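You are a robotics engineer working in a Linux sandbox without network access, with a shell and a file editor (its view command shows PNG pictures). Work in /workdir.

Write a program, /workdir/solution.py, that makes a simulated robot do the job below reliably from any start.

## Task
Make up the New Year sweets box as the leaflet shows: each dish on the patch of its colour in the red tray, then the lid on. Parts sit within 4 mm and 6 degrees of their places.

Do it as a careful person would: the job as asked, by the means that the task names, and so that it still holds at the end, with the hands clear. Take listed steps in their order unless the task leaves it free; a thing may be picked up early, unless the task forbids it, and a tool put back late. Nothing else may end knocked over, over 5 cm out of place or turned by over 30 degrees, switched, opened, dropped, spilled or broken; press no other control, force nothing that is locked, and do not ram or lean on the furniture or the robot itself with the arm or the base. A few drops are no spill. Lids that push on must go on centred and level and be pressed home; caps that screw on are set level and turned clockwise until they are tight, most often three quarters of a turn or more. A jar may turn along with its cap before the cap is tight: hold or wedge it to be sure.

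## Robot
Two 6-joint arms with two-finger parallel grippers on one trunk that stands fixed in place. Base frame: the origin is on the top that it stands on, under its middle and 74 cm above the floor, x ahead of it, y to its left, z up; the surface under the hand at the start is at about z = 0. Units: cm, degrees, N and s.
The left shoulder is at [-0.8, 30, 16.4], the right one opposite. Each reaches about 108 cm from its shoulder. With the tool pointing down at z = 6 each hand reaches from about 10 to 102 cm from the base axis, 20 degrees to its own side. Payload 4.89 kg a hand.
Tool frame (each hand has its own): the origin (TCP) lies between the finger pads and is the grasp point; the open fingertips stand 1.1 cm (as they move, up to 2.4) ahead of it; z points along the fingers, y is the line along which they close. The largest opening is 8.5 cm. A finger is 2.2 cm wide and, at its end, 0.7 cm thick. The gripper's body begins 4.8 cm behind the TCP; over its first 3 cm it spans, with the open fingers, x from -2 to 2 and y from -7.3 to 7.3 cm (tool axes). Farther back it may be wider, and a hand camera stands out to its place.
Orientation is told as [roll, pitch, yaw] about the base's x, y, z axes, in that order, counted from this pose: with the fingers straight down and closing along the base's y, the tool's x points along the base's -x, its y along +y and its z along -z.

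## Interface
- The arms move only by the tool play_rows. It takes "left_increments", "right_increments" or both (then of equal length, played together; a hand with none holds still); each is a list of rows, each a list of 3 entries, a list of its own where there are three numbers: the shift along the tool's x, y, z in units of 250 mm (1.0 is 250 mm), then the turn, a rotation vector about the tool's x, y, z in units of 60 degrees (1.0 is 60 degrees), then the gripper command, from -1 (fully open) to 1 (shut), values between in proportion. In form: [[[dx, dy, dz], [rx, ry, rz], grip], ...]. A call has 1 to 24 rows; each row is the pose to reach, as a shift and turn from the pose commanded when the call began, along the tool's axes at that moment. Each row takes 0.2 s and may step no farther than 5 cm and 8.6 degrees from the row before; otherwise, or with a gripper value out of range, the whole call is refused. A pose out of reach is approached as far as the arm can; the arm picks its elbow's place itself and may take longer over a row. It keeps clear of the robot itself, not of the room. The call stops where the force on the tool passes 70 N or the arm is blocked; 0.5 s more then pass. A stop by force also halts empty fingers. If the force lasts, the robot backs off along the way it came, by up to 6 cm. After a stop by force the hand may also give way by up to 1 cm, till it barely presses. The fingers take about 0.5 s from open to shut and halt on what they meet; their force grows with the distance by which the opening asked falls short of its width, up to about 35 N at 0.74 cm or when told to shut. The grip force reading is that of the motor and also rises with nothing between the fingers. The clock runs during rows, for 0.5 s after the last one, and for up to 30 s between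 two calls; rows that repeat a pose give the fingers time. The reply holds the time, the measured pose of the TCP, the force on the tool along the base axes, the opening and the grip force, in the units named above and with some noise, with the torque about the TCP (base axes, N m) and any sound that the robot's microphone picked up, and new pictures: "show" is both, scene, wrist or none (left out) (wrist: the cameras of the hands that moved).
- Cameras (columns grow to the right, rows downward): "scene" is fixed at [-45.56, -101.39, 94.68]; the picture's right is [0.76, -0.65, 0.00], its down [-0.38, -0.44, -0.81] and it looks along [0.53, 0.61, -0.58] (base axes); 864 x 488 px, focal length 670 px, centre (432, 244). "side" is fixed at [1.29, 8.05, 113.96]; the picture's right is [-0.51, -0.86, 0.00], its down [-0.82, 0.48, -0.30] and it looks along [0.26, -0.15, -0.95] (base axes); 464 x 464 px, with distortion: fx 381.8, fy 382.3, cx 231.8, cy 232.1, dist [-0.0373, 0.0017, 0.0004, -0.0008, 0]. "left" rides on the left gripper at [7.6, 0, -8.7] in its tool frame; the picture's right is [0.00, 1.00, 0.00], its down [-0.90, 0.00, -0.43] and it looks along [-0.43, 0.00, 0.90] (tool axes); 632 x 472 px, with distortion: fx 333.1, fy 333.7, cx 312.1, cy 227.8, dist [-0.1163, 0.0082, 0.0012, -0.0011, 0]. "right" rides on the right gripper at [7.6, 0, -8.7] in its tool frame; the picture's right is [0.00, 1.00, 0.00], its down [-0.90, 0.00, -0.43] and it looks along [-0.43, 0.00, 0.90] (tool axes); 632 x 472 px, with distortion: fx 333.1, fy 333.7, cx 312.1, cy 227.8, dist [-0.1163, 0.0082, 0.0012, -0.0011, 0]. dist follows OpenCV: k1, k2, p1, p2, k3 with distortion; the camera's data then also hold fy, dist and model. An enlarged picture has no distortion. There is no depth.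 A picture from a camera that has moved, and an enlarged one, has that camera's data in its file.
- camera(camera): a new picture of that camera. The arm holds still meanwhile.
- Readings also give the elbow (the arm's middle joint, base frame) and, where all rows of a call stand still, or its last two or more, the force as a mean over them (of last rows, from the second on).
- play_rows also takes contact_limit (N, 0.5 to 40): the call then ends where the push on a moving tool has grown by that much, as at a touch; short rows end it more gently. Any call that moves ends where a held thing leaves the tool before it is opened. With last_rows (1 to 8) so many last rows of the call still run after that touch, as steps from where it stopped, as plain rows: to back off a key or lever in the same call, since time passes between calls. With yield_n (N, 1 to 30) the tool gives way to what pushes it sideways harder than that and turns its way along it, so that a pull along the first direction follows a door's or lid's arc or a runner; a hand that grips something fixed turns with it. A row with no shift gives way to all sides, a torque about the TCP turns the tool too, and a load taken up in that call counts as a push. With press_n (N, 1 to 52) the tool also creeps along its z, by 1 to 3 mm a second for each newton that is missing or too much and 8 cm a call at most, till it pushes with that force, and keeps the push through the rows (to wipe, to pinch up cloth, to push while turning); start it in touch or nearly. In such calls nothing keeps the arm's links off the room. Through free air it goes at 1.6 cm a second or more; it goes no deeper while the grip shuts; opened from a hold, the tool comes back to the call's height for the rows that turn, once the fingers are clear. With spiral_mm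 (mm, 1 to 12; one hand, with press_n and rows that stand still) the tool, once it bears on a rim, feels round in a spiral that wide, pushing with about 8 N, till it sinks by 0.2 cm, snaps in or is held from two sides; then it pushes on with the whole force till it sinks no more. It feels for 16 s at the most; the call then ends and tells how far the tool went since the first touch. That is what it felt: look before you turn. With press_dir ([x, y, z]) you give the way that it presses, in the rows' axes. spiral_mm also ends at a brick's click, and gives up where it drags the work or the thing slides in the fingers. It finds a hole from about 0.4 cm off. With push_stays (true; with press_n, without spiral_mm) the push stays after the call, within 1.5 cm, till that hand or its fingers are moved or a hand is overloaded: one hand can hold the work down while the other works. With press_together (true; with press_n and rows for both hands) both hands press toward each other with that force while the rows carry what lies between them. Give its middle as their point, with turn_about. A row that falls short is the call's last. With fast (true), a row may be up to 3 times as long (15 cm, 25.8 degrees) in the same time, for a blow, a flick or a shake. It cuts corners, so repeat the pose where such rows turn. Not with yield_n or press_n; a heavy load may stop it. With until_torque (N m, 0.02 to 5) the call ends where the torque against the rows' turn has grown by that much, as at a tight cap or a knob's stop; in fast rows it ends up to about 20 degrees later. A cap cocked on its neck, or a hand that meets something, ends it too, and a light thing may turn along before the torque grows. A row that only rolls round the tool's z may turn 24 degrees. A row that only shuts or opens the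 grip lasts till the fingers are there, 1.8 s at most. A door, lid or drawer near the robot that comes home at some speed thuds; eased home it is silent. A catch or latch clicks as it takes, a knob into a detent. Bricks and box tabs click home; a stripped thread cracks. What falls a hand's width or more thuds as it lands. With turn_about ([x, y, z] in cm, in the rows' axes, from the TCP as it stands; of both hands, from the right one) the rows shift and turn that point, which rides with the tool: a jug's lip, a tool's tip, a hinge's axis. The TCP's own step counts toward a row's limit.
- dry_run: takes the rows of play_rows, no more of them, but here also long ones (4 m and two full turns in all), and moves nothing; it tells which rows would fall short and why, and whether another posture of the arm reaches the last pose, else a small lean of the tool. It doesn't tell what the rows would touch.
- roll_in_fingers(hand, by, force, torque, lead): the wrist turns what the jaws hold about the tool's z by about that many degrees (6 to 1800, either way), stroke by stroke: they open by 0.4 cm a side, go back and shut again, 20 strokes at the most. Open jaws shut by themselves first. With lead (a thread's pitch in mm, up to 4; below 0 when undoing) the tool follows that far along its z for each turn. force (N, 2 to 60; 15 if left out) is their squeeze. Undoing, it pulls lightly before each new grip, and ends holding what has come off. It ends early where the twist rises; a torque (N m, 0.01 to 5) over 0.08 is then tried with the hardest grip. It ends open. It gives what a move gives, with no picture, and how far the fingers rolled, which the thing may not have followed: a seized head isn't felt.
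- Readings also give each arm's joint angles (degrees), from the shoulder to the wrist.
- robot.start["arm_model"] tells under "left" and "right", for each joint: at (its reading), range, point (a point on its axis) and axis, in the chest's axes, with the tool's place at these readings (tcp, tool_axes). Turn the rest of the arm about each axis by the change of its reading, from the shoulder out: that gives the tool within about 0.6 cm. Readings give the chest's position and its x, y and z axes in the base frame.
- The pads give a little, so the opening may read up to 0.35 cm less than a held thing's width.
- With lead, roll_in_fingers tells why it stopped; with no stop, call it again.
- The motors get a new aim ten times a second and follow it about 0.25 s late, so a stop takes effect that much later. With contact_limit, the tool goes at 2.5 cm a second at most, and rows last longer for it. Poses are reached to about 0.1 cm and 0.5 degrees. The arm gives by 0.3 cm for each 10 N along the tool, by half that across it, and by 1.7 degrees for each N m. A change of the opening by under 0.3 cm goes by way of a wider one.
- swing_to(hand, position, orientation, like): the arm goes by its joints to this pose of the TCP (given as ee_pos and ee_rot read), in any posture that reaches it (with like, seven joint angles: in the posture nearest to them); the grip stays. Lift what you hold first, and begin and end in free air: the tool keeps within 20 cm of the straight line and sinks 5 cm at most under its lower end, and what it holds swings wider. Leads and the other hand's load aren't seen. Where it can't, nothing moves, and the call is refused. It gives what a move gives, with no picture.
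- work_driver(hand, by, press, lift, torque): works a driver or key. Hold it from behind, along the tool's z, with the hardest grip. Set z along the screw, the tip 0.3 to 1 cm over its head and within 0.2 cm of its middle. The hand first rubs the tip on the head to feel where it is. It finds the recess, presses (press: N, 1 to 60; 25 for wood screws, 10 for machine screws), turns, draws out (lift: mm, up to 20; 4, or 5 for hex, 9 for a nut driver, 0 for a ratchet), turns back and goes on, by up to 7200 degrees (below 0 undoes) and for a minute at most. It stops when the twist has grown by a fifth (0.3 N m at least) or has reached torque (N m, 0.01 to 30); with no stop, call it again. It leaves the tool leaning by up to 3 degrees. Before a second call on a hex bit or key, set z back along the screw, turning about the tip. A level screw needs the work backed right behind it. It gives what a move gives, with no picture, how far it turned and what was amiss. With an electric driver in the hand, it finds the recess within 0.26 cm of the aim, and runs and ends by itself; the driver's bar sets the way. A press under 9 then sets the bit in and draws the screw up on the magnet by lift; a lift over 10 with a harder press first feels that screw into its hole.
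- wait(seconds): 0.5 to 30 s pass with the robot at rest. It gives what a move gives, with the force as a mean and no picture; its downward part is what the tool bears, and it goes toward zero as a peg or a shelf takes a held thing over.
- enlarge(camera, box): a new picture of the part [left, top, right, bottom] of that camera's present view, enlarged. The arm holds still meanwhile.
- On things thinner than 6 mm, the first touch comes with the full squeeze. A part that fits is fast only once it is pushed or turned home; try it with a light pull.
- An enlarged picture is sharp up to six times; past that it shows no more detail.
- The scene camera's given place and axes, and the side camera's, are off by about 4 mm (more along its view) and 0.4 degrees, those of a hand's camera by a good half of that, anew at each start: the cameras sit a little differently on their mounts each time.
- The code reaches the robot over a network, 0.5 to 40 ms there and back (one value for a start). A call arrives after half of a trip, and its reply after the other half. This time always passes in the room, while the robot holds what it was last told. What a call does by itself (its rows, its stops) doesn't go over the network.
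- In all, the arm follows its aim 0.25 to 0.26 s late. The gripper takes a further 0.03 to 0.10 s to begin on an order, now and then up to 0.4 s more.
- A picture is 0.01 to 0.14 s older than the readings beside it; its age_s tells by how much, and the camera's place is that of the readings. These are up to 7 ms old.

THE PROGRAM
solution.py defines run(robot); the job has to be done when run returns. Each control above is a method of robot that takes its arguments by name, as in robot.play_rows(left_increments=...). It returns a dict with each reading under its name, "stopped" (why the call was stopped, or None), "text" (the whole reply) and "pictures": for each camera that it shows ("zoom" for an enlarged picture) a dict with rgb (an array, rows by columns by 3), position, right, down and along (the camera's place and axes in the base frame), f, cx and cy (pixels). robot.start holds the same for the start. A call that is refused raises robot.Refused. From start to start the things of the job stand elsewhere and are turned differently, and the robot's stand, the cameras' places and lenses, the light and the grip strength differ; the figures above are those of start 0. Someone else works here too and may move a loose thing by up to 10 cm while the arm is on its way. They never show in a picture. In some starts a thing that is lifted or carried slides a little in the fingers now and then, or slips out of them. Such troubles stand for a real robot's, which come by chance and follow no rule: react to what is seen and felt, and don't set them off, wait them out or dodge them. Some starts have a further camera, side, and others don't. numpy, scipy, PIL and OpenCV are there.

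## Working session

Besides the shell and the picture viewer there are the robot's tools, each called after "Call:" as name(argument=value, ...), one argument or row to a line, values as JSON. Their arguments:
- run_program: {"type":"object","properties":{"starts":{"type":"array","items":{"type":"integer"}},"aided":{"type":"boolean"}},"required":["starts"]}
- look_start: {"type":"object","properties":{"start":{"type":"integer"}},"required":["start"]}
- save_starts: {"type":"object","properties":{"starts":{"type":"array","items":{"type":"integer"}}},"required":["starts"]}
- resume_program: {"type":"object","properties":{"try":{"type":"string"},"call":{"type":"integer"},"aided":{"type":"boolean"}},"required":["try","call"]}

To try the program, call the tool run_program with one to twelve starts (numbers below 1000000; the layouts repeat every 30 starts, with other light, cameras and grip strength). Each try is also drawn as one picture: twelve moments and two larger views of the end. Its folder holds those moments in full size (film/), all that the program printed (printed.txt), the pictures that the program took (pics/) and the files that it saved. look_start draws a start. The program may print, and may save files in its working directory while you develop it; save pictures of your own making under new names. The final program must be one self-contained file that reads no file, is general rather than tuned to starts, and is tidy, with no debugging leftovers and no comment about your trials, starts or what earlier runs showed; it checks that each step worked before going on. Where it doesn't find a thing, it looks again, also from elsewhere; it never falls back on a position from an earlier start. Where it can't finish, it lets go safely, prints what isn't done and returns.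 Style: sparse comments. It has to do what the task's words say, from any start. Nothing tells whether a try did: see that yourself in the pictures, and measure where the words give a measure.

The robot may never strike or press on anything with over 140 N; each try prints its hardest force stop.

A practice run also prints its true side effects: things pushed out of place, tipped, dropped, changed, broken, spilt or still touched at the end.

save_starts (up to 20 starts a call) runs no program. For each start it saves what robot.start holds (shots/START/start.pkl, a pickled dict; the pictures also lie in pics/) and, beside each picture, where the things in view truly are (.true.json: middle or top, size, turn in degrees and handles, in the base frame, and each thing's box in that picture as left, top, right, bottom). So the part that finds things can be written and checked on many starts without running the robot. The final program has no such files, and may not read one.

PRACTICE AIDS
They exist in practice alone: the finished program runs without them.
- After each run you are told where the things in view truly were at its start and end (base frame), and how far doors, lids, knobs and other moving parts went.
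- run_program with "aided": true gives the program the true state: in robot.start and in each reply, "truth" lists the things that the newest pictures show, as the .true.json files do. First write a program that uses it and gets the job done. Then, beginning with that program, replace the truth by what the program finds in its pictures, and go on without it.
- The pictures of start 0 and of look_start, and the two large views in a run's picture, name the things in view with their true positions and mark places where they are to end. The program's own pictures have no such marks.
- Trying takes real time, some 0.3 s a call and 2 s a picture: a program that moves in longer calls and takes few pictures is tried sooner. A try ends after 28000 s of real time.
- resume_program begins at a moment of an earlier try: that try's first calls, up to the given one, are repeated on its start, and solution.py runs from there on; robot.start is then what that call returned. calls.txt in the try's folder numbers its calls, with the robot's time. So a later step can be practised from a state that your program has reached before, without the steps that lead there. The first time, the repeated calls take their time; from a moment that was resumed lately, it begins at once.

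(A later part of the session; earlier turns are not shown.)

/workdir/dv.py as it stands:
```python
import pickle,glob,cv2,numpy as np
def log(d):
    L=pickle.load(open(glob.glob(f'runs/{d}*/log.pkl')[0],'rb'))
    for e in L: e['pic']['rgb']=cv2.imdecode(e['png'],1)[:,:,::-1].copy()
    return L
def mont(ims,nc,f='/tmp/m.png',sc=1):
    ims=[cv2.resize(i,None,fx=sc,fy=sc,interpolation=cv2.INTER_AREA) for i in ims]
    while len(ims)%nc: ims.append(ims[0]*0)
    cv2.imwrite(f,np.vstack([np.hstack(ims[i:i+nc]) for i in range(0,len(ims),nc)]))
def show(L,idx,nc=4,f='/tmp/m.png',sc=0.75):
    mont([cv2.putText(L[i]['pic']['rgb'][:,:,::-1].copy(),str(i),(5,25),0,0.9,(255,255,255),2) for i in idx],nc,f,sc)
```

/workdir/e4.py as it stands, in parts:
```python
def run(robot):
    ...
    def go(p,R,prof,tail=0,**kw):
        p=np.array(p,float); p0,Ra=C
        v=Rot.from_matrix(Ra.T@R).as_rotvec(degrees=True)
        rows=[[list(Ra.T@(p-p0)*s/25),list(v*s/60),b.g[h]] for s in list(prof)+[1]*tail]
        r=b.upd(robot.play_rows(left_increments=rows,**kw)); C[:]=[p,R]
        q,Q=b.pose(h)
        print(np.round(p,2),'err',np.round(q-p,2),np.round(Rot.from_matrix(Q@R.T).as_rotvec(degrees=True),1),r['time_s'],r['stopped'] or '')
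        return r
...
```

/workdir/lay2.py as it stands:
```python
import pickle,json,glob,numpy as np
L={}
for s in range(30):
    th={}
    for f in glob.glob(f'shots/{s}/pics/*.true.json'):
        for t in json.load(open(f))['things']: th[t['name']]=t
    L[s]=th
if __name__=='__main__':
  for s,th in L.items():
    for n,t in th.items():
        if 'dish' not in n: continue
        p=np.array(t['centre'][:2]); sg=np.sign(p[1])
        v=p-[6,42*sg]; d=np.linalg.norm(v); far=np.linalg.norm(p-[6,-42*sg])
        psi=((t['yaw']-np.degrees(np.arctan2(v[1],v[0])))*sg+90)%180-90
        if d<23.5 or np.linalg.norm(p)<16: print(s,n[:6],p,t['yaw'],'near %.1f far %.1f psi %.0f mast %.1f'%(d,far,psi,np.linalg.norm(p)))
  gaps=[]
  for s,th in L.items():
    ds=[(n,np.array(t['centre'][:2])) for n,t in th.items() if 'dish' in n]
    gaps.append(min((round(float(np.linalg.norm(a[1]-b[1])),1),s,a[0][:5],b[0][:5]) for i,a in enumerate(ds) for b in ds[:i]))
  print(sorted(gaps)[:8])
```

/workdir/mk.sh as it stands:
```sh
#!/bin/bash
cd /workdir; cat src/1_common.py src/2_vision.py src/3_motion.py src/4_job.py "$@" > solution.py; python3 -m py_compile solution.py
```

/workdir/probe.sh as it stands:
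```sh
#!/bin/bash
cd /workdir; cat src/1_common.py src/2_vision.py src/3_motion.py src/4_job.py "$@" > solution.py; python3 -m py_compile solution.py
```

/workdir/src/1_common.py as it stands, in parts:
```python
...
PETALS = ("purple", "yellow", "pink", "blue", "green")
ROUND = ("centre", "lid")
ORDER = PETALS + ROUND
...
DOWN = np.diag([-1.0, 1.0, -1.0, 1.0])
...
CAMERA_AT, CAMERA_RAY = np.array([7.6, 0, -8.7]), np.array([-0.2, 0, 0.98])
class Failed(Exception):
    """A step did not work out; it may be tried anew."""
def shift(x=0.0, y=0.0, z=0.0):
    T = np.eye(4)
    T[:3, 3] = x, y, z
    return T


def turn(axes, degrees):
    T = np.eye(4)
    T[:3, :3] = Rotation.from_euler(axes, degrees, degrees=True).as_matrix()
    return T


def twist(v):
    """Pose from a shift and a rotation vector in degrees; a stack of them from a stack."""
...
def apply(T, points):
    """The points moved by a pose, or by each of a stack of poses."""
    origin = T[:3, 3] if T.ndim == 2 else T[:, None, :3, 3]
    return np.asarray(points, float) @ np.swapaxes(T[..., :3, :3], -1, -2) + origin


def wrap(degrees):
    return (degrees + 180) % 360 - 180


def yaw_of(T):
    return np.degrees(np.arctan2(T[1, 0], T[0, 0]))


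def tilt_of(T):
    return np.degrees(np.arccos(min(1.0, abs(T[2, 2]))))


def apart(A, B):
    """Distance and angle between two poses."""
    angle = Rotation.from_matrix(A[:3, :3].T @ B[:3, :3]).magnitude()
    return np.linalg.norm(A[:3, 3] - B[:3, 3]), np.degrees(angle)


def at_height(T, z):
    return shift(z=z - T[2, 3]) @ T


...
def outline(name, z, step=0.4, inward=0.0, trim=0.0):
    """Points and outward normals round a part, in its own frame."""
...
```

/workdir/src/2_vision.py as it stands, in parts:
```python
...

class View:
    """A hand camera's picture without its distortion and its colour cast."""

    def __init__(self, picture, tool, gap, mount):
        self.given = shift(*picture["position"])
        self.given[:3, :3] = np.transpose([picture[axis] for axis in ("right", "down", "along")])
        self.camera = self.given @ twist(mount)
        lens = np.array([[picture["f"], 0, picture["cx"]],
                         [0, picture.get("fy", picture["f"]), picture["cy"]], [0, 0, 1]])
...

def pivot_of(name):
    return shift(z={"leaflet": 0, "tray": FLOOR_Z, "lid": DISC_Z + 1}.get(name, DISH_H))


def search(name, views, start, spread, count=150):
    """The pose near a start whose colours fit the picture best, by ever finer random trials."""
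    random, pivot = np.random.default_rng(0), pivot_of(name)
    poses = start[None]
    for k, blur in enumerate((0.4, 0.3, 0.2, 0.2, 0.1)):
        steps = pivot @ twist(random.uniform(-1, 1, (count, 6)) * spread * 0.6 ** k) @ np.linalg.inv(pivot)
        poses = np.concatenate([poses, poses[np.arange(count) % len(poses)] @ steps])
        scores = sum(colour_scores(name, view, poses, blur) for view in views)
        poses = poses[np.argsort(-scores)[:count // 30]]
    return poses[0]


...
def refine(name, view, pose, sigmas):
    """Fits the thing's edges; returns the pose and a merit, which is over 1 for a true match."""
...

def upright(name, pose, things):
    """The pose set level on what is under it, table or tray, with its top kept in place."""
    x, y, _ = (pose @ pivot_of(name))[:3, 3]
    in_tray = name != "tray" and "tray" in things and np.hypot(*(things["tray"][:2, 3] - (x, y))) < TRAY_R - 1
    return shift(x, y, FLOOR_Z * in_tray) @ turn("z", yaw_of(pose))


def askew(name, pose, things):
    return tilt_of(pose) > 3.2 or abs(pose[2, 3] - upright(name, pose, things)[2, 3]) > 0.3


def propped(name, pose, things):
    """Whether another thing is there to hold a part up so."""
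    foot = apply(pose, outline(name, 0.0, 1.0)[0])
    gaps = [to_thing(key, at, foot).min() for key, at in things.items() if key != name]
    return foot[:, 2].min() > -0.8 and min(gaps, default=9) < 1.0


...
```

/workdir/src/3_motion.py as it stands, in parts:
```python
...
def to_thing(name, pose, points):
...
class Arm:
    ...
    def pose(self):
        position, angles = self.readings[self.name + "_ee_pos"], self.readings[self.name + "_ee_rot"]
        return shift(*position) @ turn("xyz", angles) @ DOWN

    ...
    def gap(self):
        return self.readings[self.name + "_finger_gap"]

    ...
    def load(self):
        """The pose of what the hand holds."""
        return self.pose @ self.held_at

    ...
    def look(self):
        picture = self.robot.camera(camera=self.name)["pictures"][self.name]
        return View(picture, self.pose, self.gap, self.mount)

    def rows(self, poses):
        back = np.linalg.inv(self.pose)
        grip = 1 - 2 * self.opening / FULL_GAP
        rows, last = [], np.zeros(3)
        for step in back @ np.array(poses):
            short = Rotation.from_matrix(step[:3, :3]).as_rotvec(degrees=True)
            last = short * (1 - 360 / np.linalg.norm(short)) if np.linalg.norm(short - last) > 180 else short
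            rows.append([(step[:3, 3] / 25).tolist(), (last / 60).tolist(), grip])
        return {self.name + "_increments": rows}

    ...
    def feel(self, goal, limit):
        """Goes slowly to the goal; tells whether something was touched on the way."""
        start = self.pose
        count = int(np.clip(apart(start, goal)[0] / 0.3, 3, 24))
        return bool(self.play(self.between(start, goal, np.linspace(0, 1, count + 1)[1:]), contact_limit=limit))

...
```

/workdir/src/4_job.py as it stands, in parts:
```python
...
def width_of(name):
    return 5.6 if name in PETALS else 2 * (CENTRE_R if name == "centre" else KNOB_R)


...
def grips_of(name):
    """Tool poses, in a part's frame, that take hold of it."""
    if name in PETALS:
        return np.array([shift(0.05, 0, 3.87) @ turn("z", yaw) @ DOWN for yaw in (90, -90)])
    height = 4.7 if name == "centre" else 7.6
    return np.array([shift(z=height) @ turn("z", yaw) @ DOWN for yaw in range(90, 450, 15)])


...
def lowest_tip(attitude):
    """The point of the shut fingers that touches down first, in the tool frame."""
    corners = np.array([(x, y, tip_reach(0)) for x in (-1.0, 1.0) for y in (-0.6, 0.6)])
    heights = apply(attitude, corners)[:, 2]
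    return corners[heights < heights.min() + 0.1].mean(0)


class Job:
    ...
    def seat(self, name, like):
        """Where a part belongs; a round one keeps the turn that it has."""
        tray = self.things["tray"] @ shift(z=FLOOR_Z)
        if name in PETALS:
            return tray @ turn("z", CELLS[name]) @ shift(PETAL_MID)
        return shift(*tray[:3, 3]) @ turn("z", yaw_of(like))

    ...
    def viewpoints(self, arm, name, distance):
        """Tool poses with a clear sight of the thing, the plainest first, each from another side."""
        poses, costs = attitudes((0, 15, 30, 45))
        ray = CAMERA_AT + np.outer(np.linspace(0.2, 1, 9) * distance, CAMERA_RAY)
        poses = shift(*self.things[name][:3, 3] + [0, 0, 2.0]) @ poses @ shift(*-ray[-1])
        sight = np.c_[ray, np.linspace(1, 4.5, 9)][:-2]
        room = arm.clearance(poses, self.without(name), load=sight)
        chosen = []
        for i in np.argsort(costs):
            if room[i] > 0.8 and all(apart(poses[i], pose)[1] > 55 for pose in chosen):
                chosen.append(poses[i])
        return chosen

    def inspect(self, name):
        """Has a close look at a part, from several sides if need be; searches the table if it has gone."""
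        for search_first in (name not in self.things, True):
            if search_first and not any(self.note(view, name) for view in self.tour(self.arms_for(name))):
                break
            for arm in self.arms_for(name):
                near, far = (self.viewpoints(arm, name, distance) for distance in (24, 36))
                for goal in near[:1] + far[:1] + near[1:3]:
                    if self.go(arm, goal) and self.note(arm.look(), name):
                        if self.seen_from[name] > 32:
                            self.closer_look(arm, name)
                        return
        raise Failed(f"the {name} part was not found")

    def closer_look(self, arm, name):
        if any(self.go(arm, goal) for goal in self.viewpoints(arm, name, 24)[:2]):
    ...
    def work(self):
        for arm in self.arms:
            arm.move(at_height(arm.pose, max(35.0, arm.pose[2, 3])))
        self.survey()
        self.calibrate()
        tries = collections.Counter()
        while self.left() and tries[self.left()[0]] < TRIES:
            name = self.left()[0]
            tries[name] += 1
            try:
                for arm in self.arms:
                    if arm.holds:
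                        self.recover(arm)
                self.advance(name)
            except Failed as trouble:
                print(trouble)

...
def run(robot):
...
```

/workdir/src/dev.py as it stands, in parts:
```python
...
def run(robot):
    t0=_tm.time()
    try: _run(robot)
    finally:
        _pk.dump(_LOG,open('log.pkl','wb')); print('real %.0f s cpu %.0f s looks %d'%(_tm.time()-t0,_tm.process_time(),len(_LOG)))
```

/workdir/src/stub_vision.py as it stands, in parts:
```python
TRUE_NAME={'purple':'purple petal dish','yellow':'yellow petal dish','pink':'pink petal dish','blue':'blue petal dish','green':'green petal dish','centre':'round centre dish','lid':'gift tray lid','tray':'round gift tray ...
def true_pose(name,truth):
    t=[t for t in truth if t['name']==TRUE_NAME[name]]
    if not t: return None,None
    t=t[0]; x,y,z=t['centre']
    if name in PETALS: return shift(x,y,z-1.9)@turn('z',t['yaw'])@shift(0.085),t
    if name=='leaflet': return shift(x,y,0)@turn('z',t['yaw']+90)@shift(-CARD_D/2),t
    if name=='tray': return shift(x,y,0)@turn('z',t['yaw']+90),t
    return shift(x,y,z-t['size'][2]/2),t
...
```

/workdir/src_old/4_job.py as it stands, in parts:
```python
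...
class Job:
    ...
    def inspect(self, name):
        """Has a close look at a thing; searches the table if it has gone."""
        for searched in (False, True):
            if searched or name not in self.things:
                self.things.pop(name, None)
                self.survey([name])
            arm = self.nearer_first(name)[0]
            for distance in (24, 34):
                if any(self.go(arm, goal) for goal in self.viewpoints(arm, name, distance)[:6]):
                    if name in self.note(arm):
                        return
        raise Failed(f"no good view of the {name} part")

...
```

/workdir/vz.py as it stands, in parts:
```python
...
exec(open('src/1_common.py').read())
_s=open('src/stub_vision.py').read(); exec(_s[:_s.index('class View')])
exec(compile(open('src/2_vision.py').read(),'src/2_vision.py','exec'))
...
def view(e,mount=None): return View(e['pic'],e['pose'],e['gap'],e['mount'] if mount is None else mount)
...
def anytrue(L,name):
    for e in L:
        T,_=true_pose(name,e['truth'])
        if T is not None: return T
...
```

```bash
cd /workdir && python3 - <<'E'
p='/workdir/src/4_job.py'; s=open(p).read()
s=s.replace('''                        return
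        raise Failed(f"the {name} part was not found")
''','''                        return
        self.things.pop(name, None)
        raise Failed(f"the {name} part was not found")
''')
s=s.replace("            tries[name] += 1\n","            tries[name] += 1 if name in self.things else 5\n")
open(p,'w').write(s)
E
cat > fake.py <<'E'
"""kinematic stand-in: checks the planning logic on the saved layouts"""
import sys,pickle,time
for f in ('1_common.py','3_motion.py','4_job.py'): exec(compile(open('src/'+f).read(),f,'exec'))
_s=open('src/stub_vision.py').read(); exec(_s[:_s.index('class View')])
_s=open('src/2_vision.py').read(); exec(_s[_s.index('def upright'):_s.index('def propped')]); exec(_s[_s.index('def pivot_of'):_s.index('def search')])
from lay2 import L
np.set_printoptions(precision=1,suppress=True,linewidth=200)
class View:
    def __init__(s,pic,tool,gap,mount): s.tool=tool; s.eye=apply(tool,CAMERA_AT)
def find(name,v,things,closely=False):
    T=W.T[name]; p=apply(np.linalg.inv(v.tool),T[:3,3]+[0,0,3.8])-CAMERA_AT
    z=p@[-.43,0,.9]; u,w=p[1]/z*333,p@[-.9,0,-.43]/z*333
    return T.copy() if z>0 and abs(u)<290 and -210<w<(170 if abs(u)<110 else 60) else None
def fit_held(name,v,guess): return guess
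def fit_mounts(views,tray): return {k:np.zeros(6) for k in views},tray,1
def find_leaflet(views): return W.T['leaflet'],2
def table_corner(v): return np.array([70,W.T['tray'][1,3]+59])
class World:
    class Refused(Exception): pass
    def __init__(s,k):
        s.start=pickle.load(open(f'shots/{k}/start.pkl','rb')); s.T={}; s.held={}; s.rd=dict(s.start); s.calls=0; s.t=0; s.exp=[0,0]; s.minroom=9
        for n in TRUE_NAME:
            T,_=true_pose(n,list(L[k].values())); s.T[n]=T if T is not None else shift(32,2 if k!=20 else -3) if k!=17 else shift(32,12)
    def camera(s,camera): return {'pictures':{camera:None}}
    def dry_run(s,**k): return {'text':''}
    def play_rows(s,**k):
        h='left' if 'left_increments' in k else 'right'; rows=k[h+'_increments']; s.calls+=1; s.t+=0.5+0.2*len(rows)
        P0=shift(*s.rd[h+'_ee_pos'])@turn('xyz',s.rd[h+'_ee_rot'])@DOWN; last=P0; stop=None
        assert len(rows)<=24
        for r in rows:
            P=P0@twist(np.r_[np.array(r[0])*25,np.array(r[1])*60]); d,a=apart(last,P)
            assert d<=5 and a<=8.6,(d,a)
            if h in s.held:
                n,H=s.held[h]; s.T[n]=P@H
                if np.linalg.norm((s.T[n]-s.T['tray'])[:2,3])>1 or n in PETALS:
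                    for m in ORDER+('tray',):
                        if m!=n and to_thing(m,s.T[m],apply(at_height(s.T[n],0),outline(n,1.0,1.0,0.6)[0])).min()<0: s.exp[m=='tray']+=np.linalg.norm((P-last)[:2,3])
                if 'contact_limit' in k or 'press_n' in k:
                    fl=0.6*(np.linalg.norm((s.T[n]-s.T['tray'])[:2,3])<9)
                    if s.T[n][2,3]<fl: P=shift(z=fl-s.T[n][2,3])@P; s.T[n]=P@H; stop='touch'
            elif s.rd[h+'_finger_gap']<0.1 and ('contact_limit' in k or 'press_n' in k):
                tip=apply(P,lowest_tip(P)); n=min(ORDER,key=lambda n:np.linalg.norm(s.T[n][:2,3]-tip[:2]))
                if tip[2]<3.8: P=shift(z=3.8-tip[2])@P; stop='touch'
                if 'press_n' in k: s.T[n]=shift(*(P-last)[:2,3]*0.75)@s.T[n]
            last=P
        gap=4.25*(1-rows[-1][2])
        if gap<0.1:
            for n in ORDER:
                if h not in s.held and s.rd[h+'_finger_gap']>1 and np.linalg.norm(apply(s.T[n],grips_of(n)[0][:3,3])-P[:3,3])<0.5: s.held[h]=n,np.linalg.inv(P)@s.T[n]
            if h in s.held: gap=width_of(s.held[h][0])
        elif h in s.held:
            n=s.held.pop(h)[0]; s.T[n]=upright(n,s.T[n],s.T)
        s.rd[h+'_ee_pos']=P[:3,3]; s.rd[h+'_ee_rot']=Rotation.from_matrix((P@DOWN)[:3,:3]).as_euler('xyz',degrees=True); s.rd[h+'_finger_gap']=gap
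        return dict(s.rd,stopped=stop)
EV=[]
def wrapm(c,n,f):
    o=getattr(c,n)
    def g(self,*a,**k):
        t=time.time(); r=o(self,*a,**k); f(self,a,k,r,time.time()-t); return r
    setattr(c,n,g)
wrapm(Job,'slide',lambda s,a,k,r,t:EV.append('S'))
wrapm(Job,'pick',lambda s,a,k,r,t:EV.append(' '+a[0][:2]+':'+r.name[0] if r else ' -'))
wrapm(Job,'go',lambda s,a,k,r,t:EV.append(('' if r else '!')+('g' if r and a[0].holds in PETALS and len(k.get('then',()))>1 else '')+(f'[{t:.0f}s]' if t>1.5 else '')))
wrapm(Job,'inspect',lambda s,a,k,r,t:EV.append('I'))
if __name__=='__main__':
  for k in (map(int,sys.argv[1:]) if sys.argv[1:] else range(30)):
    W=World(k); EV.clear(); t0=time.time(); print(k,end=' ')
    run(W); print('   ',''.join(EV),'| calls',W.calls,'t %.0f'%W.t,'over dishes %.0f tray %.0f'%tuple(W.exp),'cpu %.0f'%(time.time()-t0),flush=True)
E
export OMP_NUM_THREADS=1 OPENBLAS_NUM_THREADS=1; (timeout 550 python3 fake.py $(seq 0 14) > /tmp/f0.txt 2>&1 &  timeout 550 python3 fake.py $(seq 15 29) > /tmp/f1.txt 2>&1; wait); cat /tmp/f0.txt /tmp/f1.txt | cut -c1-220
```

```text
0 The sweets box is made up.
     pu:rg ye:r pi:rg -S -S bl:rg gr:lg ce:lIIIIII li:r | calls 164 t 290 over dishes 62 tray 91 cpu 16
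1 The sweets box is made up.
     pu:lg -S -S ye:l pi:rg bl:lg gr:lg ce:lIIIIII li:r | calls 163 t 296 over dishes 57 tray 77 cpu 17
2 The sweets box is made up.
     pu:lg -S ye:rg pi:rg -S bl:rg gr:lg -S ce:rIIIIII li:r | calls 170 t 312 over dishes 67 tray 67 cpu 21
3 The sweets box is made up.
     pu:lg ye:rg pi:rg -S bl:rg gr:lg ce:lIIIIII li:r | calls 158 t 281 over dishes 60 tray 83 cpu 12
4 The sweets box is made up.
     -S pu:rg ye:lg -S pi:rg bl:rg gr:lg ce:lIIIIII li:r | calls 169 t 307 over dishes 61 tray 66 cpu 14
5 The sweets box is made up.
     pu:lg -S ye:rg pi:rg -S bl:lg gr:lg ce:lIIIIII li:r | calls 167 t 307 over dishes 62 tray 92 cpu 16
6 The sweets box is made up.
     -S pu:lg -S ye:l -S pi:l bl:lg gr:lg ce:lIIIIII li:r | calls 173 t 309 over dishes 68 tray 77 cpu 19
7 The sweets box is made up.
     -S -S pu:lg ye:rg pi:rg bl:lg gr:lg ce:lIIIIII li:r | calls 165 t 301 over dishes 58 tray 100 cpu 16
8 The sweets box is made up.
     pu:l ye:rg -S pi:rg -S bl:lg gr:lg ce:rIIIIII li:r | calls 166 t 292 over dishes 76 tray 75 cpu 17
9 The sweets box is made up.
     pu:lg -S ye:l pi:rg bl:lg gr:lg ce:lIIIIII li:r | calls 159 t 291 over dishes 67 tray 80 cpu 14
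10 The sweets box is made up.
     -S pu:rg ye:lg pi:r -S bl:rg gr:rg ce:lIIIIII li:r | calls 172 t 315 over dishes 58 tray 70 cpu 18
11 The sweets box is made up.
     -S pu:lg ye:lg pi:rg -S bl:l gr:lg ce:lIIIIII li:r | calls 169 t 317 over dishes 64 tray 88 cpu 16
12 The sweets box is made up.
     pu:lg ye:lg pi:rg -S bl:rg gr:lg ce:rIIIIII li:r | calls 160 t 302 over dishes 87 tray 78 cpu 15
13 The sweets box is made up.
     -S pu:l -S ye:rg pi:rg -S bl:lg gr:lg ce:lIIIIII li:r | calls 172 t 310 over dishes 60 tray 86 cpu 23
14 The sweets box is made up.
     -S pu:lg ye:r pi:rg bl:lg gr:lg ce:lIIIIII li:r | calls 164 t 302 over dishes 71 tray 66 cpu 13
15 The sweets box is made up.
     -S pu:lg -S ye:l -S pi:rg -S bl:rg gr:lg ce:lIIIIII li:r | calls 181 t 337 over dishes 67 tray 73 cpu 23
16 The sweets box is made up.
     pu:rg -S -S ye:lg pi:rg bl:lg gr:lg ce:lIIIIII li:r | calls 165 t 293 over dishes 70 tray 92 cpu 15
17 The sweets box is made up.
     pu:lg -S ye:lg pi:rg -S bl:rg gr:lg ce:rIIIIII li:r | calls 167 t 306 over dishes 93 tray 65 cpu 17
18 The sweets box is made up.
     -S pu:lg ye:rg pi:rg -S bl:rg gr:lg ce:lIIIIII li:r | calls 167 t 296 over dishes 55 tray 70 cpu 15
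19 The sweets box is made up.
     -S pu:lg ye:rg pi:rg -S bl:rg gr:lg ce:rIIIIII li:r | calls 172 t 322 over dishes 66 tray 87 cpu 15
20 The sweets box is made up.
     pu:rg ye:lg pi:rg -S bl:rg gr:lg ce:lIIIIII li:r | calls 159 t 287 over dishes 69 tray 83 cpu 12
21 The sweets box is made up.
     pu:l ye:rg pi:rg -S bl:lg gr:lg ce:lIIIIII li:r | calls 158 t 276 over dishes 60 tray 82 cpu 13
22 The sweets box is made up.
     pu:lg ye:r pi:lg bl:lg gr:lg ce:lIIIIII li:r | calls 154 t 282 over dishes 59 tray 78 cpu 10
23 The sweets box is made up.
     pu:lg ye:lg pi:rg -S bl:rg gr:lg ce:lIIIIII li:r | calls 158 t 275 over dishes 64 tray 67 cpu 15
24 The sweets box is made up.
     pu:lg ye:r pi:rg -S -S bl:rg gr:lg ce:lIIIIII li:r | calls 165 t 284 over dishes 66 tray 75 cpu 20
25 The sweets box is made up.
     pu:r -S ye:l pi:rg -S -S bl:rg gr:lg ce:lIIIIII li:r | calls 172 t 318 over dishes 69 tray 87 cpu 22
26 The sweets box is made up.
     pu:rg -S -S ye:l pi:rg -S bl:rg gr:lg ce:lIIIIII li:r | calls 170 t 315 over dishes 69 tray 99 cpu 20
27 The sweets box is made up.
     -S pu:lg -S ye:lg pi:rg -S bl:lg gr:lg -S ce:lIIIIII li:r | calls 181 t 333 over dishes 63 tray 69 cpu 26
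28 The sweets box is made up.
     pu:rg -S ye:l pi:r -S bl:lg gr:lg ce:lIIIIII li:r | calls 168 t 307 over dishes 63 tray 94 cpu 19
29 The sweets box is made up.
     -S pu:lg ye:rg pi:r -S bl:lg gr:lg ce:lIIIIII li:r | calls 165 t 295 over dishes 64 tray 68 cpu 18
```

```bash
cd /workdir && sed -i 's/sight = np.c_\[ray, np.linspace(1, 4.5, 9)\]\[:-2\]/sight = np.c_[ray, np.linspace(1, 4.5, 9)][:-3]/' src/4_job.py && cat > src/dev.py <<'E'

import pickle as _pk, time as _tm, traceback as _tb
np.set_printoptions(precision=2,suppress=True,linewidth=200)
_TN={'purple':'purple petal dish','yellow':'yellow petal dish','pink':'pink petal dish','blue':'blue petal dish','green':'green petal dish','centre':'round centre dish','lid':'gift tray lid','tray':'round gift tray'}
def _err(n,P,truth):
    t=[t for t in truth or [] if t['name']==_TN[n]]
    if not t or P is None: return ''
    t=t[0]; c=P@[-0.085*(n in PETALS),0,{'lid':3.6,'tray':1.1}.get(n,1.9),1]
    return ' ERR %s yaw %.1f tilt %.1f/%s'%(c[:3]-t['centre'],wrap(yaw_of(P)-t['yaw']-90*(n=='tray'))*(n not in ROUND),tilt_of(P),t['tilt'])
_LOG=[]; _TAG=['']; _JOB=[None]; _TR=[None]
def _look(self):
    r=self.robot.camera(camera=self.name); p=r['pictures'][self.name]
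    v=View(p,self.pose,self.gap,self.mount); v.truth=_TR[0]=r.get('truth')
    st=[f.name for f in _tb.extract_stack()[:-1] if f.name[0]!='_']
    q={k:x for k,x in p.items() if k!='rgb'}
    _LOG.append(dict(pic=q,png=cv2.imencode('.png',p['rgb'][:,:,::-1])[1],arm=self.name,pose=self.pose,gap=self.gap,mount=self.mount.copy(),truth=v.truth,stack=st[-4:],holds=self.holds,held_at=self.held_at,part=_TAG[0],things=dict(_JOB[0].things),done=list(_JOB[0].done),t=self.readings['time_s']))
    print(f'  [{len(_LOG)-1}] t={self.readings["time_s"]:.0f} call {_N[0]} look',self.name,'/'.join(st[-3:]),np.round(self.pose[:3,3],1),'gap',self.gap)
    return v
Arm.look=_look
_note=Job.note
def _n(self,view,target=None,names=ORDER):
    ok=_note(self,view,target,names)
    if target:
        P=self.things.get(target) if ok else None
        if P is None: print('    target',target,'NOT SEEN')
        else: print('      saw',target,P[:3,3],'yaw %.1f tilt %.1f'%(yaw_of(P),tilt_of(P)),'ASKEW'*askew(target,P,self.things),'off seat %.2f %.1f'%apart(P,self.seat(target,P)),_err(target,P,view.truth))
    return ok
Job.note=_n
_fh=fit_held
def fit_held(n,v,g):
    P=_fh(n,v,g)
    if P is None: print('    held',n,'NOT SEEN')
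    else:
        S=_JOB[0].seat(n,P); d=np.linalg.inv(S)@P
        print('      held',n,'change',(np.linalg.inv(g)@P)[:3,3],'%.1f'%apart(g,P)[1],'vs seat',d[:3,3],'yaw %.1f tilt %.1f'%(yaw_of(d),tilt_of(d)),_err(n,P,v.truth))
    return P
_play=Arm.play
def _p(self,poses,**o):
    s=None
    try: s=_play(self,poses,**o)
    finally:
        e=apart(self.pose,poses[-1]); tx=self.readings['text']
        snd=[l for l in tx.split('\n') if 'sound' in l.lower() or 'heard' in l.lower()]
        s0=self.readings['stopped']
        if s0 or e[0]>0.4 or snd or 'press_n' in o: print('    play' if not (s0 and 'contact_limit' in o) or snd else '      touch',self.name,'to',np.round(poses[-1][:3,3],2),'at',np.round(self.pose[:3,3],2),list(o),'F',self.readings[self.name+'_contact_force'],'M',self.readings[self.name+'_moment'],'gap',self.gap,(s0 or '')[:70],snd)
        if 'spiral_mm' in o: print('    SPIRAL',tx[:400].replace('\n',' | '))
    return s
Arm.play=_p
_reach=Arm.reaches
def _r(self,stops):
    ok=_reach(self,stops)
    if not ok: print('    dry_run no',self.name,[np.round(s[:3,3],1).tolist() for s in stops])
    return ok
Arm.reaches=_r
_go=Job.go
def _g(self,arm,goal,*a,**k):
    ok=_go(self,arm,goal,*a,**k)
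    if not ok: print('    no way',arm.name,goal[:3,3],'yaw %.0f lean %.0f'%(yaw_of(goal@DOWN),tilt_of(goal)))
    return ok
Job.go=_g
def _wrap(n):
    f=getattr(Job,n)
    def _g(self,*a,**k):
        _JOB[0]=self
        if n=='advance': _TAG[0]=a[0]
        else: print(n,[getattr(x,'name',x) for x in a if not isinstance(x,np.ndarray)],'t=%.0f'%self.arms[0].readings['time_s'])
        r=f(self,*a,**k)
        if n=='calibrate': print('   tray',self.things['tray'][:2,3],_err('tray',self.things['tray'],_TR[0]),'leaflet',self.things['leaflet'][:2,3],'corner',self.things['corner'][:2,3],[a.mount for a in self.arms])
        return r
    setattr(Job,n,_g)
for _k in ('survey','inspect','calibrate','slide','pick','place','put_down','recover','advance','review'): _wrap(_k)
_N=[0]
class _Count:
    def __init__(s,r): s._r=r; s.start=r.start; s.Refused=r.Refused
    def __getattr__(s,k):
        def f(**a):
            _N[0]+=1; return getattr(s._r,k)(**a)
        return f
_run=run
def run(robot):
    t0=_tm.time()
    try: _run(_Count(robot))
    finally:
        _pk.dump(_LOG,open('log.pkl','wb')); print('real %.0f s cpu %.0f s looks %d'%(_tm.time()-t0,_tm.process_time(),len(_LOG)))
E
cat > ev.sh <<'E'
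#!/bin/bash
# events only; V=1 adds the measurements
if [ -n "$V" ]; then cut -c1-${2:-200} "$1"/printed.txt; else grep -v -e '^  \[' -e '^      ' "$1"/printed.txt | cut -c1-${2:-200}; fi
E
./mk.sh src/dev.py; python3 fake.py 0 | cut -c1-200
```

```text
0 The sweets box is made up.
     pu:rg ye:r pi:rg -S -S bl:rg gr:lg ce:l li:r | calls 158 t 276 over dishes 62 tray 91 cpu 13
```

Call:
run_program(
  starts=[6,8],
  aided=true,
)

```text
start 6: the program crashed; ended at 114 s after 61 calls; force stops 0; side effects: none; picture: runs/015_start6/film.png
truly, at the start (base frame, cm): pink petal dish middle [11.2, 1.8, 1.9], turned -37.0 degrees; yellow petal dish middle [23.7, 49.1, 1.9], turned -156.0 degrees; green petal dish middle [36.2, 29.7, 1.9], turned -160.0 degrees; blue petal dish middle [24.1, -24.6, 1.9], turned 178.0 degrees; purple petal dish middle [18.0, 29.5, 1.9], turned -4.0 degrees; round centre dish middle [39.2, 54.6, 1.9], turned 47.0 degrees; gift tray lid middle [44.4, -18.5, 3.6], turned -86.0 degrees; leaflet middle [57.2, 18.1, 13.3], turned -87.0 degrees; round gift tray middle [32.0, 12.0, 1.1], turned -90.0 degrees
truly, at the end (base frame, cm): pink petal dish middle [11.2, 1.8, 1.9], turned -37.0 degrees; yellow petal dish middle [23.7, 49.1, 1.9], turned -156.0 degrees; green petal dish middle [36.2, 29.7, 1.9], turned -160.0 degrees; blue petal dish middle [24.1, -24.6, 1.9], turned 178.0 degrees; purple petal dish middle [18.0, 29.5, 1.9], turned -4.0 degrees; round centre dish middle [39.2, 54.6, 1.9], turned 47.0 degrees; gift tray lid middle [44.4, -18.5, 3.6], turned -86.0 degrees; round gift tray middle [32.0, 12.0, 1.1], turned -90.0 degrees; leaflet middle [57.2, 18.1, 13.3], turned -87.0 degrees
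34.  -11.9  33.9] gap 8.51
  [6] t=42 call 27 look right work/survey/tour [ 25.9 -12.2  32.2] gap 8.51
calibrate [] t=42
  [7] t=53 call 32 look left run/work/calibrate [32.6 12.  26.8] gap 8.49
  [8] t=59 call 35 look left run/work/calibrate [33.5  9.  12.8] gap 8.49
  [9] t=65 call 38 look left run/work/calibrate [35.6 11.7 13. ] gap 8.49
  [10] t=70 call 41 look left run/work/calibrate [33.6 15.1 12.7] gap 8.49
  [11] t=82 call 46 look right run/work/calibrate [32.5 12.6 26.6] gap 8.51
  [12] t=87 call 49 look right run/work/calibrate [33.2 15.4 12.8] gap 8.51
  [13] t=93 call 52 look right run/work/calibrate [35.2 11.9 12.9] gap 8.51
  [14] t=99 call 55 look right run/work/calibrate [32.9  8.8 12.7] gap 8.51
   tray [31.99 12.  ]  ERR [-0.01 -0.   -0.  ] yaw 0.8 tilt 0.0/0 leaflet [48.15 17.66] corner [74. 72.] [array([-0.2 , -0.39, -0.17,  0.15,  0.28, -0.55]), array([-0.02,  0.1 ,  0.22, -0.05,  0.43, -0.49])]
pick ['purple'] t=99
slide ['purple'] t=99
  [15] t=114 call 61 look left advance/slide/confirm [18.2 25.6 13. ] gap 0.0
real 129 s cpu 47 s looks 16
Traceback (most recent call last):
  File "solution.py", line 1454, in run
    try: _run(_Count(robot))
         ~~~~^^^^^^^^^^^^^^^
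  File "solution.py", line 1369, in run
    step()
    ~~~~^^
  File "solution.py", line 1350, in work
    self.advance(name)
    ~~~~~~~~~~~~^^^^^^
  File "solution.py", line 1439, in _g
    r=f(self,*a,**k)
  File "solution.py", line 1331, in advance
    self.slide(name)
    ~~~~~~~~~~^^^^^^
  File "solution.py", line 1439, in _g
    r=f(self,*a,**k)
  File "solution.py", line 1176, in slide
    touch = shift(*self.confirm(arm, name, 1.2)[:3, 3] - before) @ touch
                   ~~~~~~~~~~~~^^^^^^^^^^^^^^^^
  File "solution.py", line 1079, in confirm
    if not self.note(arm.look(), name):
           ~~~~~~~~~^^^^^^^^^^^^^^^^^^
  File "solution.py", line 1398, in _n
    else: print('      saw',target,P[:3,3],'yaw %.1f tilt %.1f'%(yaw_of(P),tilt_of(P)),'ASKEW'*askew(target,P,self.things),'off seat %.2f %.1f'%apart(P,self.seat(target,P)),_err(target,P,view.truth))
                                                                                       ~~~~~~~^~~~~~~~~~~~~~~~~~~~~~~~~~~~
TypeError: can't multiply sequence by non-int of type 'numpy.bool'

start 8: the program crashed; ended at 104 s after 58 calls; force stops 0; side effects: none; picture: runs/015_start8/film.png
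truly, at the start (base frame, cm): pink petal dish middle [12.5, -25.1, 1.9], turned -16.0 degrees; yellow petal dish middle [23.5, 22.1, 1.9], turned 155.0 degrees; green petal dish middle [37.9, 11.5, 1.9], turned -104.0 degrees; blue petal dish middle [19.9, -42.9, 1.9], turned -172.0 degrees; purple petal dish middle [48.5, 22.6, 1.9], turned -44.0 degrees; round centre dish middle [32.7, 36.9, 1.9], turned -136.0 degrees; gift tray lid middle [41.9, -31.7, 3.6], turned -88.0 degrees; leaflet middle [62.4, -8.0, 13.3], turned -90.0 degrees; matcha biscuit pack middle [34.2, -85.9, 1.1], turned -84.0 degrees; round gift tray middle [32.0, -8.0, 1.1], turned -90.0 degrees; matcha biscuit pack middle [45.3, -85.8, 1.1], turned -99.0 degrees; strawberry biscuit pack middle [23.6, -85.6, 1.1], turned -79.0 degrees
truly, at the end (base frame, cm): pink petal dish middle [12.5, -25.1, 1.9], turned -16.0 degrees; yellow petal dish middle [23.5, 22.1, 1.9], turned 155.0 degrees; green petal dish middle [37.9, 11.5, 1.9], turned -104.0 degrees; blue petal dish middle [19.9, -42.9, 1.9], turned -172.0 degrees; purple petal dish middle [48.5, 22.6, 1.9], turned -44.0 degrees; round centre dish middle [32.7, 36.9, 1.9], turned -136.0 degrees; gift tray lid middle [41.9, -31.7, 3.6], turned -88.0 degrees; leaflet middle [62.4, -8.0, 13.3], turned -90.0 degrees; round gift tray middle [32.0, -8.0, 1.1], turned -90.0 degrees
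 gap 8.53
  [5] t=38 call 24 look right work/survey/tour [ 34. -12.  34.] gap 8.53
  [6] t=43 call 27 look right work/survey/tour [ 26. -12.  32.] gap 8.53
calibrate [] t=43
  [7] t=51 call 30 look right run/work/calibrate [32.1 -8.2 26.5] gap 8.53
  [8] t=56 call 33 look right run/work/calibrate [33.1 -5.3 12.8] gap 8.53
  [9] t=62 call 36 look right run/work/calibrate [35.4 -8.2 12.9] gap 8.53
  [10] t=68 call 39 look right run/work/calibrate [ 33.  -11.3  12.8] gap 8.53
  [11] t=78 call 44 look left run/work/calibrate [32.2 -8.1 26.6] gap 8.53
  [12] t=85 call 47 look left run/work/calibrate [ 32.9 -11.   12.9] gap 8.53
  [13] t=91 call 50 look left run/work/calibrate [35.1 -7.7 12.7] gap 8.53
  [14] t=96 call 53 look left run/work/calibrate [32.8 -4.8 12.9] gap 8.53
   tray [31.99 -8.01]  ERR [-0.01 -0.01 -0.01] yaw -0.3 tilt 0.0/0 leaflet [52.59 -8.06] corner [73. 52.] [array([-0.12,  0.29, -0.43, -0.18, -0.19,  0.13]), array([ 0.23,  0.02,  0.  , -0.15,  0.02,  0.11])]
pick ['purple'] t=96
  [15] t=104 call 58 look left advance/pick/confirm [48.  22.8 11.4] gap 7.21
real 122 s cpu 48 s looks 16
Traceback (most recent call last):
  File "solution.py", line 1454, in run
    try: _run(_Count(robot))
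         ~~~~^^^^^^^^^^^^^^^
  File "solution.py", line 1369, in run
    step()
    ~~~~^^
  File "solution.py", line 1350, in work
    self.advance(name)
    ~~~~~~~~~~~~^^^^^^
  File "solution.py", line 1439, in _g
    r=f(self,*a,**k)
  File "solution.py", line 1327, in advance
    arm = self.pick(name)
  File "solution.py", line 1439, in _g
    r=f(self,*a,**k)
  File "solution.py", line 1200, in pick
    arm.move(self.confirm(arm, name, 1.5) @ grip @ above)
             ~~~~~~~~~~~~^^^^^^^^^^^^^^^^
  File "solution.py", line 1079, in confirm
    if not self.note(arm.look(), name):
           ~~~~~~~~~^^^^^^^^^^^^^^^^^^
  File "solution.py", line 1398, in _n
    else: print('      saw',target,P[:3,3],'yaw %.1f tilt %.1f'%(yaw_of(P),tilt_of(P)),'ASKEW'*askew(target,P,self.things),'off seat %.2f %.1f'%apart(P,self.seat(target,P)),_err(target,P,view.truth))
                                                                                       ~~~~~~~^~~~~~~~~~~~~~~~~~~~~~~~~~~~
TypeError: can't multiply sequence by non-int of type 'numpy.bool'
```

```bash
cd /workdir && sed -i "s/'ASKEW'\*askew(target,P,self.things)/'ASKEW'*int(askew(target,P,self.things))/" src/dev.py && cat > t16.py <<'E'
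from vz import *
import sys
for d in sys.argv[1:]:
    L=log(d); T=anytrue(L,'tray')
    for mode in ('cal','all'):
        V={}
        for e in L:
            if ('calibrate' in e['stack'] and not e['done']) or (mode=='all' and 'survey' in e['stack'] and not e['part']):
                v=view(e,np.zeros(6))
                if 'calibrate' in e['stack'] or find('tray',v,{'tray':T}) is not None: V.setdefault(e['arm'],[]).append(v)
        for off in (shift(0.3,0.2)@turn('z',1),shift(-.3,-0.3)@turn('z',-1)):
            M,tr,q=fit_mounts(V,T@off); print(d,mode,{k:len(v) for k,v in V.items()},'%.2f'%q,(tr-T)[:3,3],'%.2f'%wrap(yaw_of(tr)-yaw_of(T)),*M.values())
        if mode=='all' and d<'013' or d>'014':
          for h in V:
            for v in V[h]:
                P,m=refine('tray',v,tr,[1,1,0,0,0,10]); print('    ',h,v.eye,(P-tr)[:2,3],'%.2f'%wrap(yaw_of(P)-yaw_of(tr)),'%.1f'%m)
E
export OMP_NUM_THREADS=1 OPENBLAS_NUM_THREADS=1; python3 t16.py 015_start6 015_start8 013_start6 013_start8 013_start0 013_start1 013_start19 013_start26
```

```text
015_start6 cal {'left': 4, 'right': 4} 0.60 [-0.01 -0.   -0.  ] 0.80 [-0.2  -0.39 -0.17  0.15  0.28 -0.54] [-0.03  0.1   0.22 -0.05  0.44 -0.49]
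015_start6 cal {'left': 4, 'right': 4} 0.60 [-0.01 -0.   -0.  ] 0.78 [-0.19 -0.39 -0.17  0.14  0.27 -0.53] [-0.02  0.1   0.22 -0.05  0.43 -0.48]
     left [24.73 11.79 35.53] [ 0. -0.] 0.00 5.4
     left [30.56 16.55 21.41] [-0.01  0.03] -0.01 4.3
     left [27.66 11.5  21.66] [-0.    0.01] -0.04 4.3
     left [30.96  7.53 21.41] [0.01 0.01] 0.01 4.1
     right [25.13 12.56 35.18] [ 0. -0.] 0.02 5.6
     right [30.66  8.43 21.39] [-0.01 -0.02] 0.01 4.6
     right [27.73 11.85 21.51] [-0.01  0.01] 0.02 4.3
     right [30.32 15.7  21.38] [ 0.01 -0.04] -0.05 4.2
015_start6 all {'left': 8, 'right': 5} 0.59 [-0.01 -0.   -0.01] 0.06 [-0.19 -0.44 -0.16  0.05  0.1   0.17] [ 0.07  0.07  0.25 -0.1   0.04  0.13]
015_start6 all {'left': 8, 'right': 5} 0.59 [-0.01 -0.   -0.01] 0.06 [-0.2  -0.44 -0.16  0.05  0.1   0.17] [ 0.06  0.07  0.25 -0.1   0.05  0.13]
     left [30.06 31.17 42.63] [-0.01 -0.01] -0.00 4.1
     left [25.89 11.72 42.58] [-0.01 -0.  ] -0.00 5.0
     left [23.45 11.74 43.55] [0. 0.] 0.00 6.2
     left [34.45 32.77 43.35] [0.   0.02] 0.03 1.2
     left [24.69 11.79 35.5 ] [ 0.02 -0.  ] 0.01 5.4
     left [30.55 16.59 21.39] [-0.01  0.03] -0.01 4.3
     left [27.62 11.5  21.63] [0.   0.01] -0.03 4.3
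     left [30.95  7.49 21.38] [0.01 0.02] 0.00 4.1
     right [ 26.6  -11.8   42.45] [-0.    0.02] -0.00 6.7
     right [25.11 12.65 35.15] [ 0.01 -0.06] 0.03 5.6
     right [30.57  8.45 21.36] [-0.01 -0.01] 0.01 4.6
     right [27.71 11.95 21.48] [-0.    0.01] 0.02 4.3
     right [30.4  15.74 21.35] [ 0.02 -0.04] -0.03 4.2
015_start8 cal {'right': 4, 'left': 4} 0.54 [-0.01 -0.01 -0.  ] -0.25 [-0.12  0.29 -0.43 -0.18 -0.19  0.12] [ 0.23  0.02  0.   -0.15  0.02  0.1 ]
015_start8 cal {'right': 4, 'left': 4} 0.54 [-0.01 -0.01 -0.  ] -0.25 [-0.12  0.29 -0.43 -0.18 -0.18  0.13] [ 0.23  0.02  0.   -0.15  0.02  0.12]
     right [24.59 -8.03 35.32] [ 0. -0.] 0.03 5.2
     right [ 30.27 -12.33  21.58] [-0.01 -0.03] -0.01 4.1
     right [27.79 -8.06 21.71] [ 0.02 -0.  ] -0.00 4.0
     right [30.62 -4.14 21.6 ] [ 0.01 -0.02] 0.03 3.4
     left [24.67 -8.25 35.79] [-0. -0.] -0.05 4.9
     left [30.17 -3.98 22.07] [-0.02  0.02] 0.05 3.6
     left [27.62 -7.8  21.92] [-0.01  0.01] -0.06 3.7
     left [ 30.33 -11.9   22.05] [0.02 0.03] -0.08 3.3
015_start8 all {'left': 8, 'right': 7} 0.55 [-0.01 -0.01  0.05] -0.05 [-0.08  0.31 -0.48 -0.2  -0.21 -0.12] [ 0.23 -0.03 -0.09 -0.34  0.07 -0.07]
015_start8 all {'left': 8, 'right': 7} 0.55 [-0.01 -0.01  0.05] -0.05 [-0.08  0.31 -0.48 -0.2  -0.21 -0.11] [ 0.23 -0.03 -0.09 -0.34  0.07 -0.07]
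     left [30.37 30.96 43.21] [-0.03  0.05] -0.08 2.8
     left [26.46 11.9  43.22] [ 0.02 -0.08] -0.00 5.0
     left [24.11 11.93 43.68] [ 0.05 -0.02] -0.07 1.3
     left [35.03 33.06 43.84] [-0.02  0.05] -0.14 3.5
     left [24.67 -8.21 35.84] [-0.   -0.02] -0.00 4.9
     left [30.21 -3.97 22.12] [-0.01  0.03] 0.07 3.6
     left [27.61 -7.76 21.97] [-0.01  0.02] -0.01 3.7
     left [ 30.29 -11.89  22.1 ] [0.01 0.03] -0.05 3.3
     right [ 30.36 -30.78  42.79] [ 0.04 -0.01] 0.03 5.5
     right [ 26.33 -11.77  42.9 ] [-0.05  0.  ] 0.03 4.7
     right [ 23.77 -11.93  43.47] [-0.05  0.04] -0.01 5.8
     right [24.51 -8.03 35.38] [ 0.04 -0.  ] 0.04 5.1
     right [ 30.24 -12.41  21.64] [-0.01 -0.03] -0.00 4.1
     right [27.71 -8.06 21.77] [ 0.02 -0.01] -0.01 3.9
     right [30.59 -4.06 21.66] [ 0.01 -0.02] 0.00 3.3
013_start6 cal {'right': 3} 0.60 [-0.01 -0.05  0.  ] 0.19 [ 0.06  0.09  0.24 -0.07  0.01  0.01]
013_start6 cal {'right': 3} 0.60 [-0.01 -0.05  0.  ] 0.18 [ 0.06  0.09  0.24 -0.07  0.01  0.02]
013_start6 all {'left': 4, 'right': 4} 0.60 [-0.01 -0.05 -0.  ] -0.02 [-0.1  -0.48 -0.13 -0.04 -0.07  0.2 ] [ 0.05  0.08  0.24 -0.07 -0.03  0.21]
013_start6 all {'left': 4, 'right': 4} 0.60 [-0.01 -0.05 -0.  ] -0.02 [-0.11 -0.47 -0.13 -0.03 -0.07  0.2 ] [ 0.05  0.09  0.24 -0.06 -0.04  0.21]
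013_start8 cal {'left': 3} 0.51 [-0.02  0.01 -0.  ] -0.07 [-0.08  0.37 -0.43  0.03 -0.22 -0.11]
013_start8 cal {'left': 3} 0.51 [-0.02  0.02 -0.  ] -0.09 [-0.09  0.38 -0.42  0.05 -0.21 -0.09]
013_start8 all {'left': 6, 'right': 3} 0.55 [-0.02  0.01 -0.01] 0.16 [-0.08  0.38 -0.42  0.05 -0.17 -0.27] [ 0.48  0.14 -0.22 -0.25 -0.17 -0.46]
013_start8 all {'left': 6, 'right': 3} 0.55 [-0.02  0.01 -0.01] 0.16 [-0.09  0.38 -0.42  0.05 -0.17 -0.27] [ 0.47  0.14 -0.22 -0.25 -0.16 -0.46]
013_start0 cal {'right': 4} 0.60 [-0.    0.06 -0.  ] -0.13 [ 0.23 -0.01 -0.01 -0.1   0.14 -0.02]
013_start0 cal {'right': 4} 0.60 [-0.    0.06 -0.  ] -0.14 [ 0.23 -0.01 -0.01 -0.1   0.13 -0.02]
013_start0 all {'left': 3, 'right': 7} 0.63 [-0.    0.06  0.02] 0.04 [ 0.25 -0.05  0.19  0.16 -0.1   0.06] [ 0.24 -0.04 -0.05 -0.19  0.15 -0.21]
013_start0 all {'left': 3, 'right': 7} 0.63 [-0.    0.06  0.02] 0.04 [ 0.25 -0.04  0.19  0.18 -0.11  0.06] [ 0.24 -0.04 -0.06 -0.19  0.15 -0.2 ]
013_start1 cal {'left': 4} 0.68 [ 0.02 -0.01 -0.  ] 0.03 [ 0.09 -0.11 -0.22  0.04 -0.07 -0.05]
013_start1 cal {'left': 4} 0.68 [ 0.02 -0.01 -0.  ] 0.00 [ 0.1  -0.11 -0.22  0.04 -0.08 -0.04]
013_start1 all {'left': 8, 'right': 2} 0.67 [ 0.02 -0.01 -0.01] 0.08 [ 0.1  -0.1  -0.21  0.06 -0.06 -0.12] [-0.11 -0.24  0.03 -0.05  0.22  0.22]
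013_start1 all {'left': 8, 'right': 2} 0.67 [ 0.02 -0.01 -0.01] 0.07 [ 0.1  -0.1  -0.21  0.06 -0.06 -0.12] [-0.1  -0.24  0.02 -0.05  0.21  0.22]
013_start19 cal {'left': 4} 0.56 [ 0.04 -0.   -0.  ] -0.12 [ 0.2   0.13 -0.29 -0.02 -0.11 -0.09]
013_start19 cal {'left': 4} 0.56 [ 0.04 -0.   -0.  ] -0.13 [ 0.2   0.14 -0.29 -0.02 -0.11 -0.08]
013_start19 all {'left': 8, 'right': 1} 0.50 [ 0.03 -0.   -0.01] -0.04 [ 0.18  0.07 -0.29 -0.17 -0.05 -0.18] [-0.16  0.08 -0.28 -0.13 -0.13  0.06]
013_start19 all {'left': 8, 'right': 1} 0.50 [ 0.03 -0.   -0.01] -0.04 [ 0.18  0.07 -0.29 -0.17 -0.05 -0.18] [-0.17  0.08 -0.28 -0.15 -0.11  0.05]
013_start26 cal {'right': 4} 0.60 [ 0.01 -0.04  0.  ] -0.09 [ 0.22  0.03  0.25 -0.03 -0.    0.05]
013_start26 cal {'right': 4} 0.60 [ 0.01 -0.04  0.  ] -0.10 [ 0.22  0.03  0.25 -0.04  0.    0.05]
013_start26 all {'left': 3, 'right': 7} 0.61 [ 0.01 -0.04 -0.01] 0.03 [-0.18  0.29  0.31  0.21  0.19 -0.1 ] [ 0.21  0.01  0.26 -0.07  0.04 -0.05]
013_start26 all {'left': 3, 'right': 7} 0.61 [ 0.01 -0.04 -0.01] 0.03 [-0.18  0.28  0.31  0.19  0.19 -0.1 ] [ 0.21  0.01  0.26 -0.07  0.05 -0.05]
```

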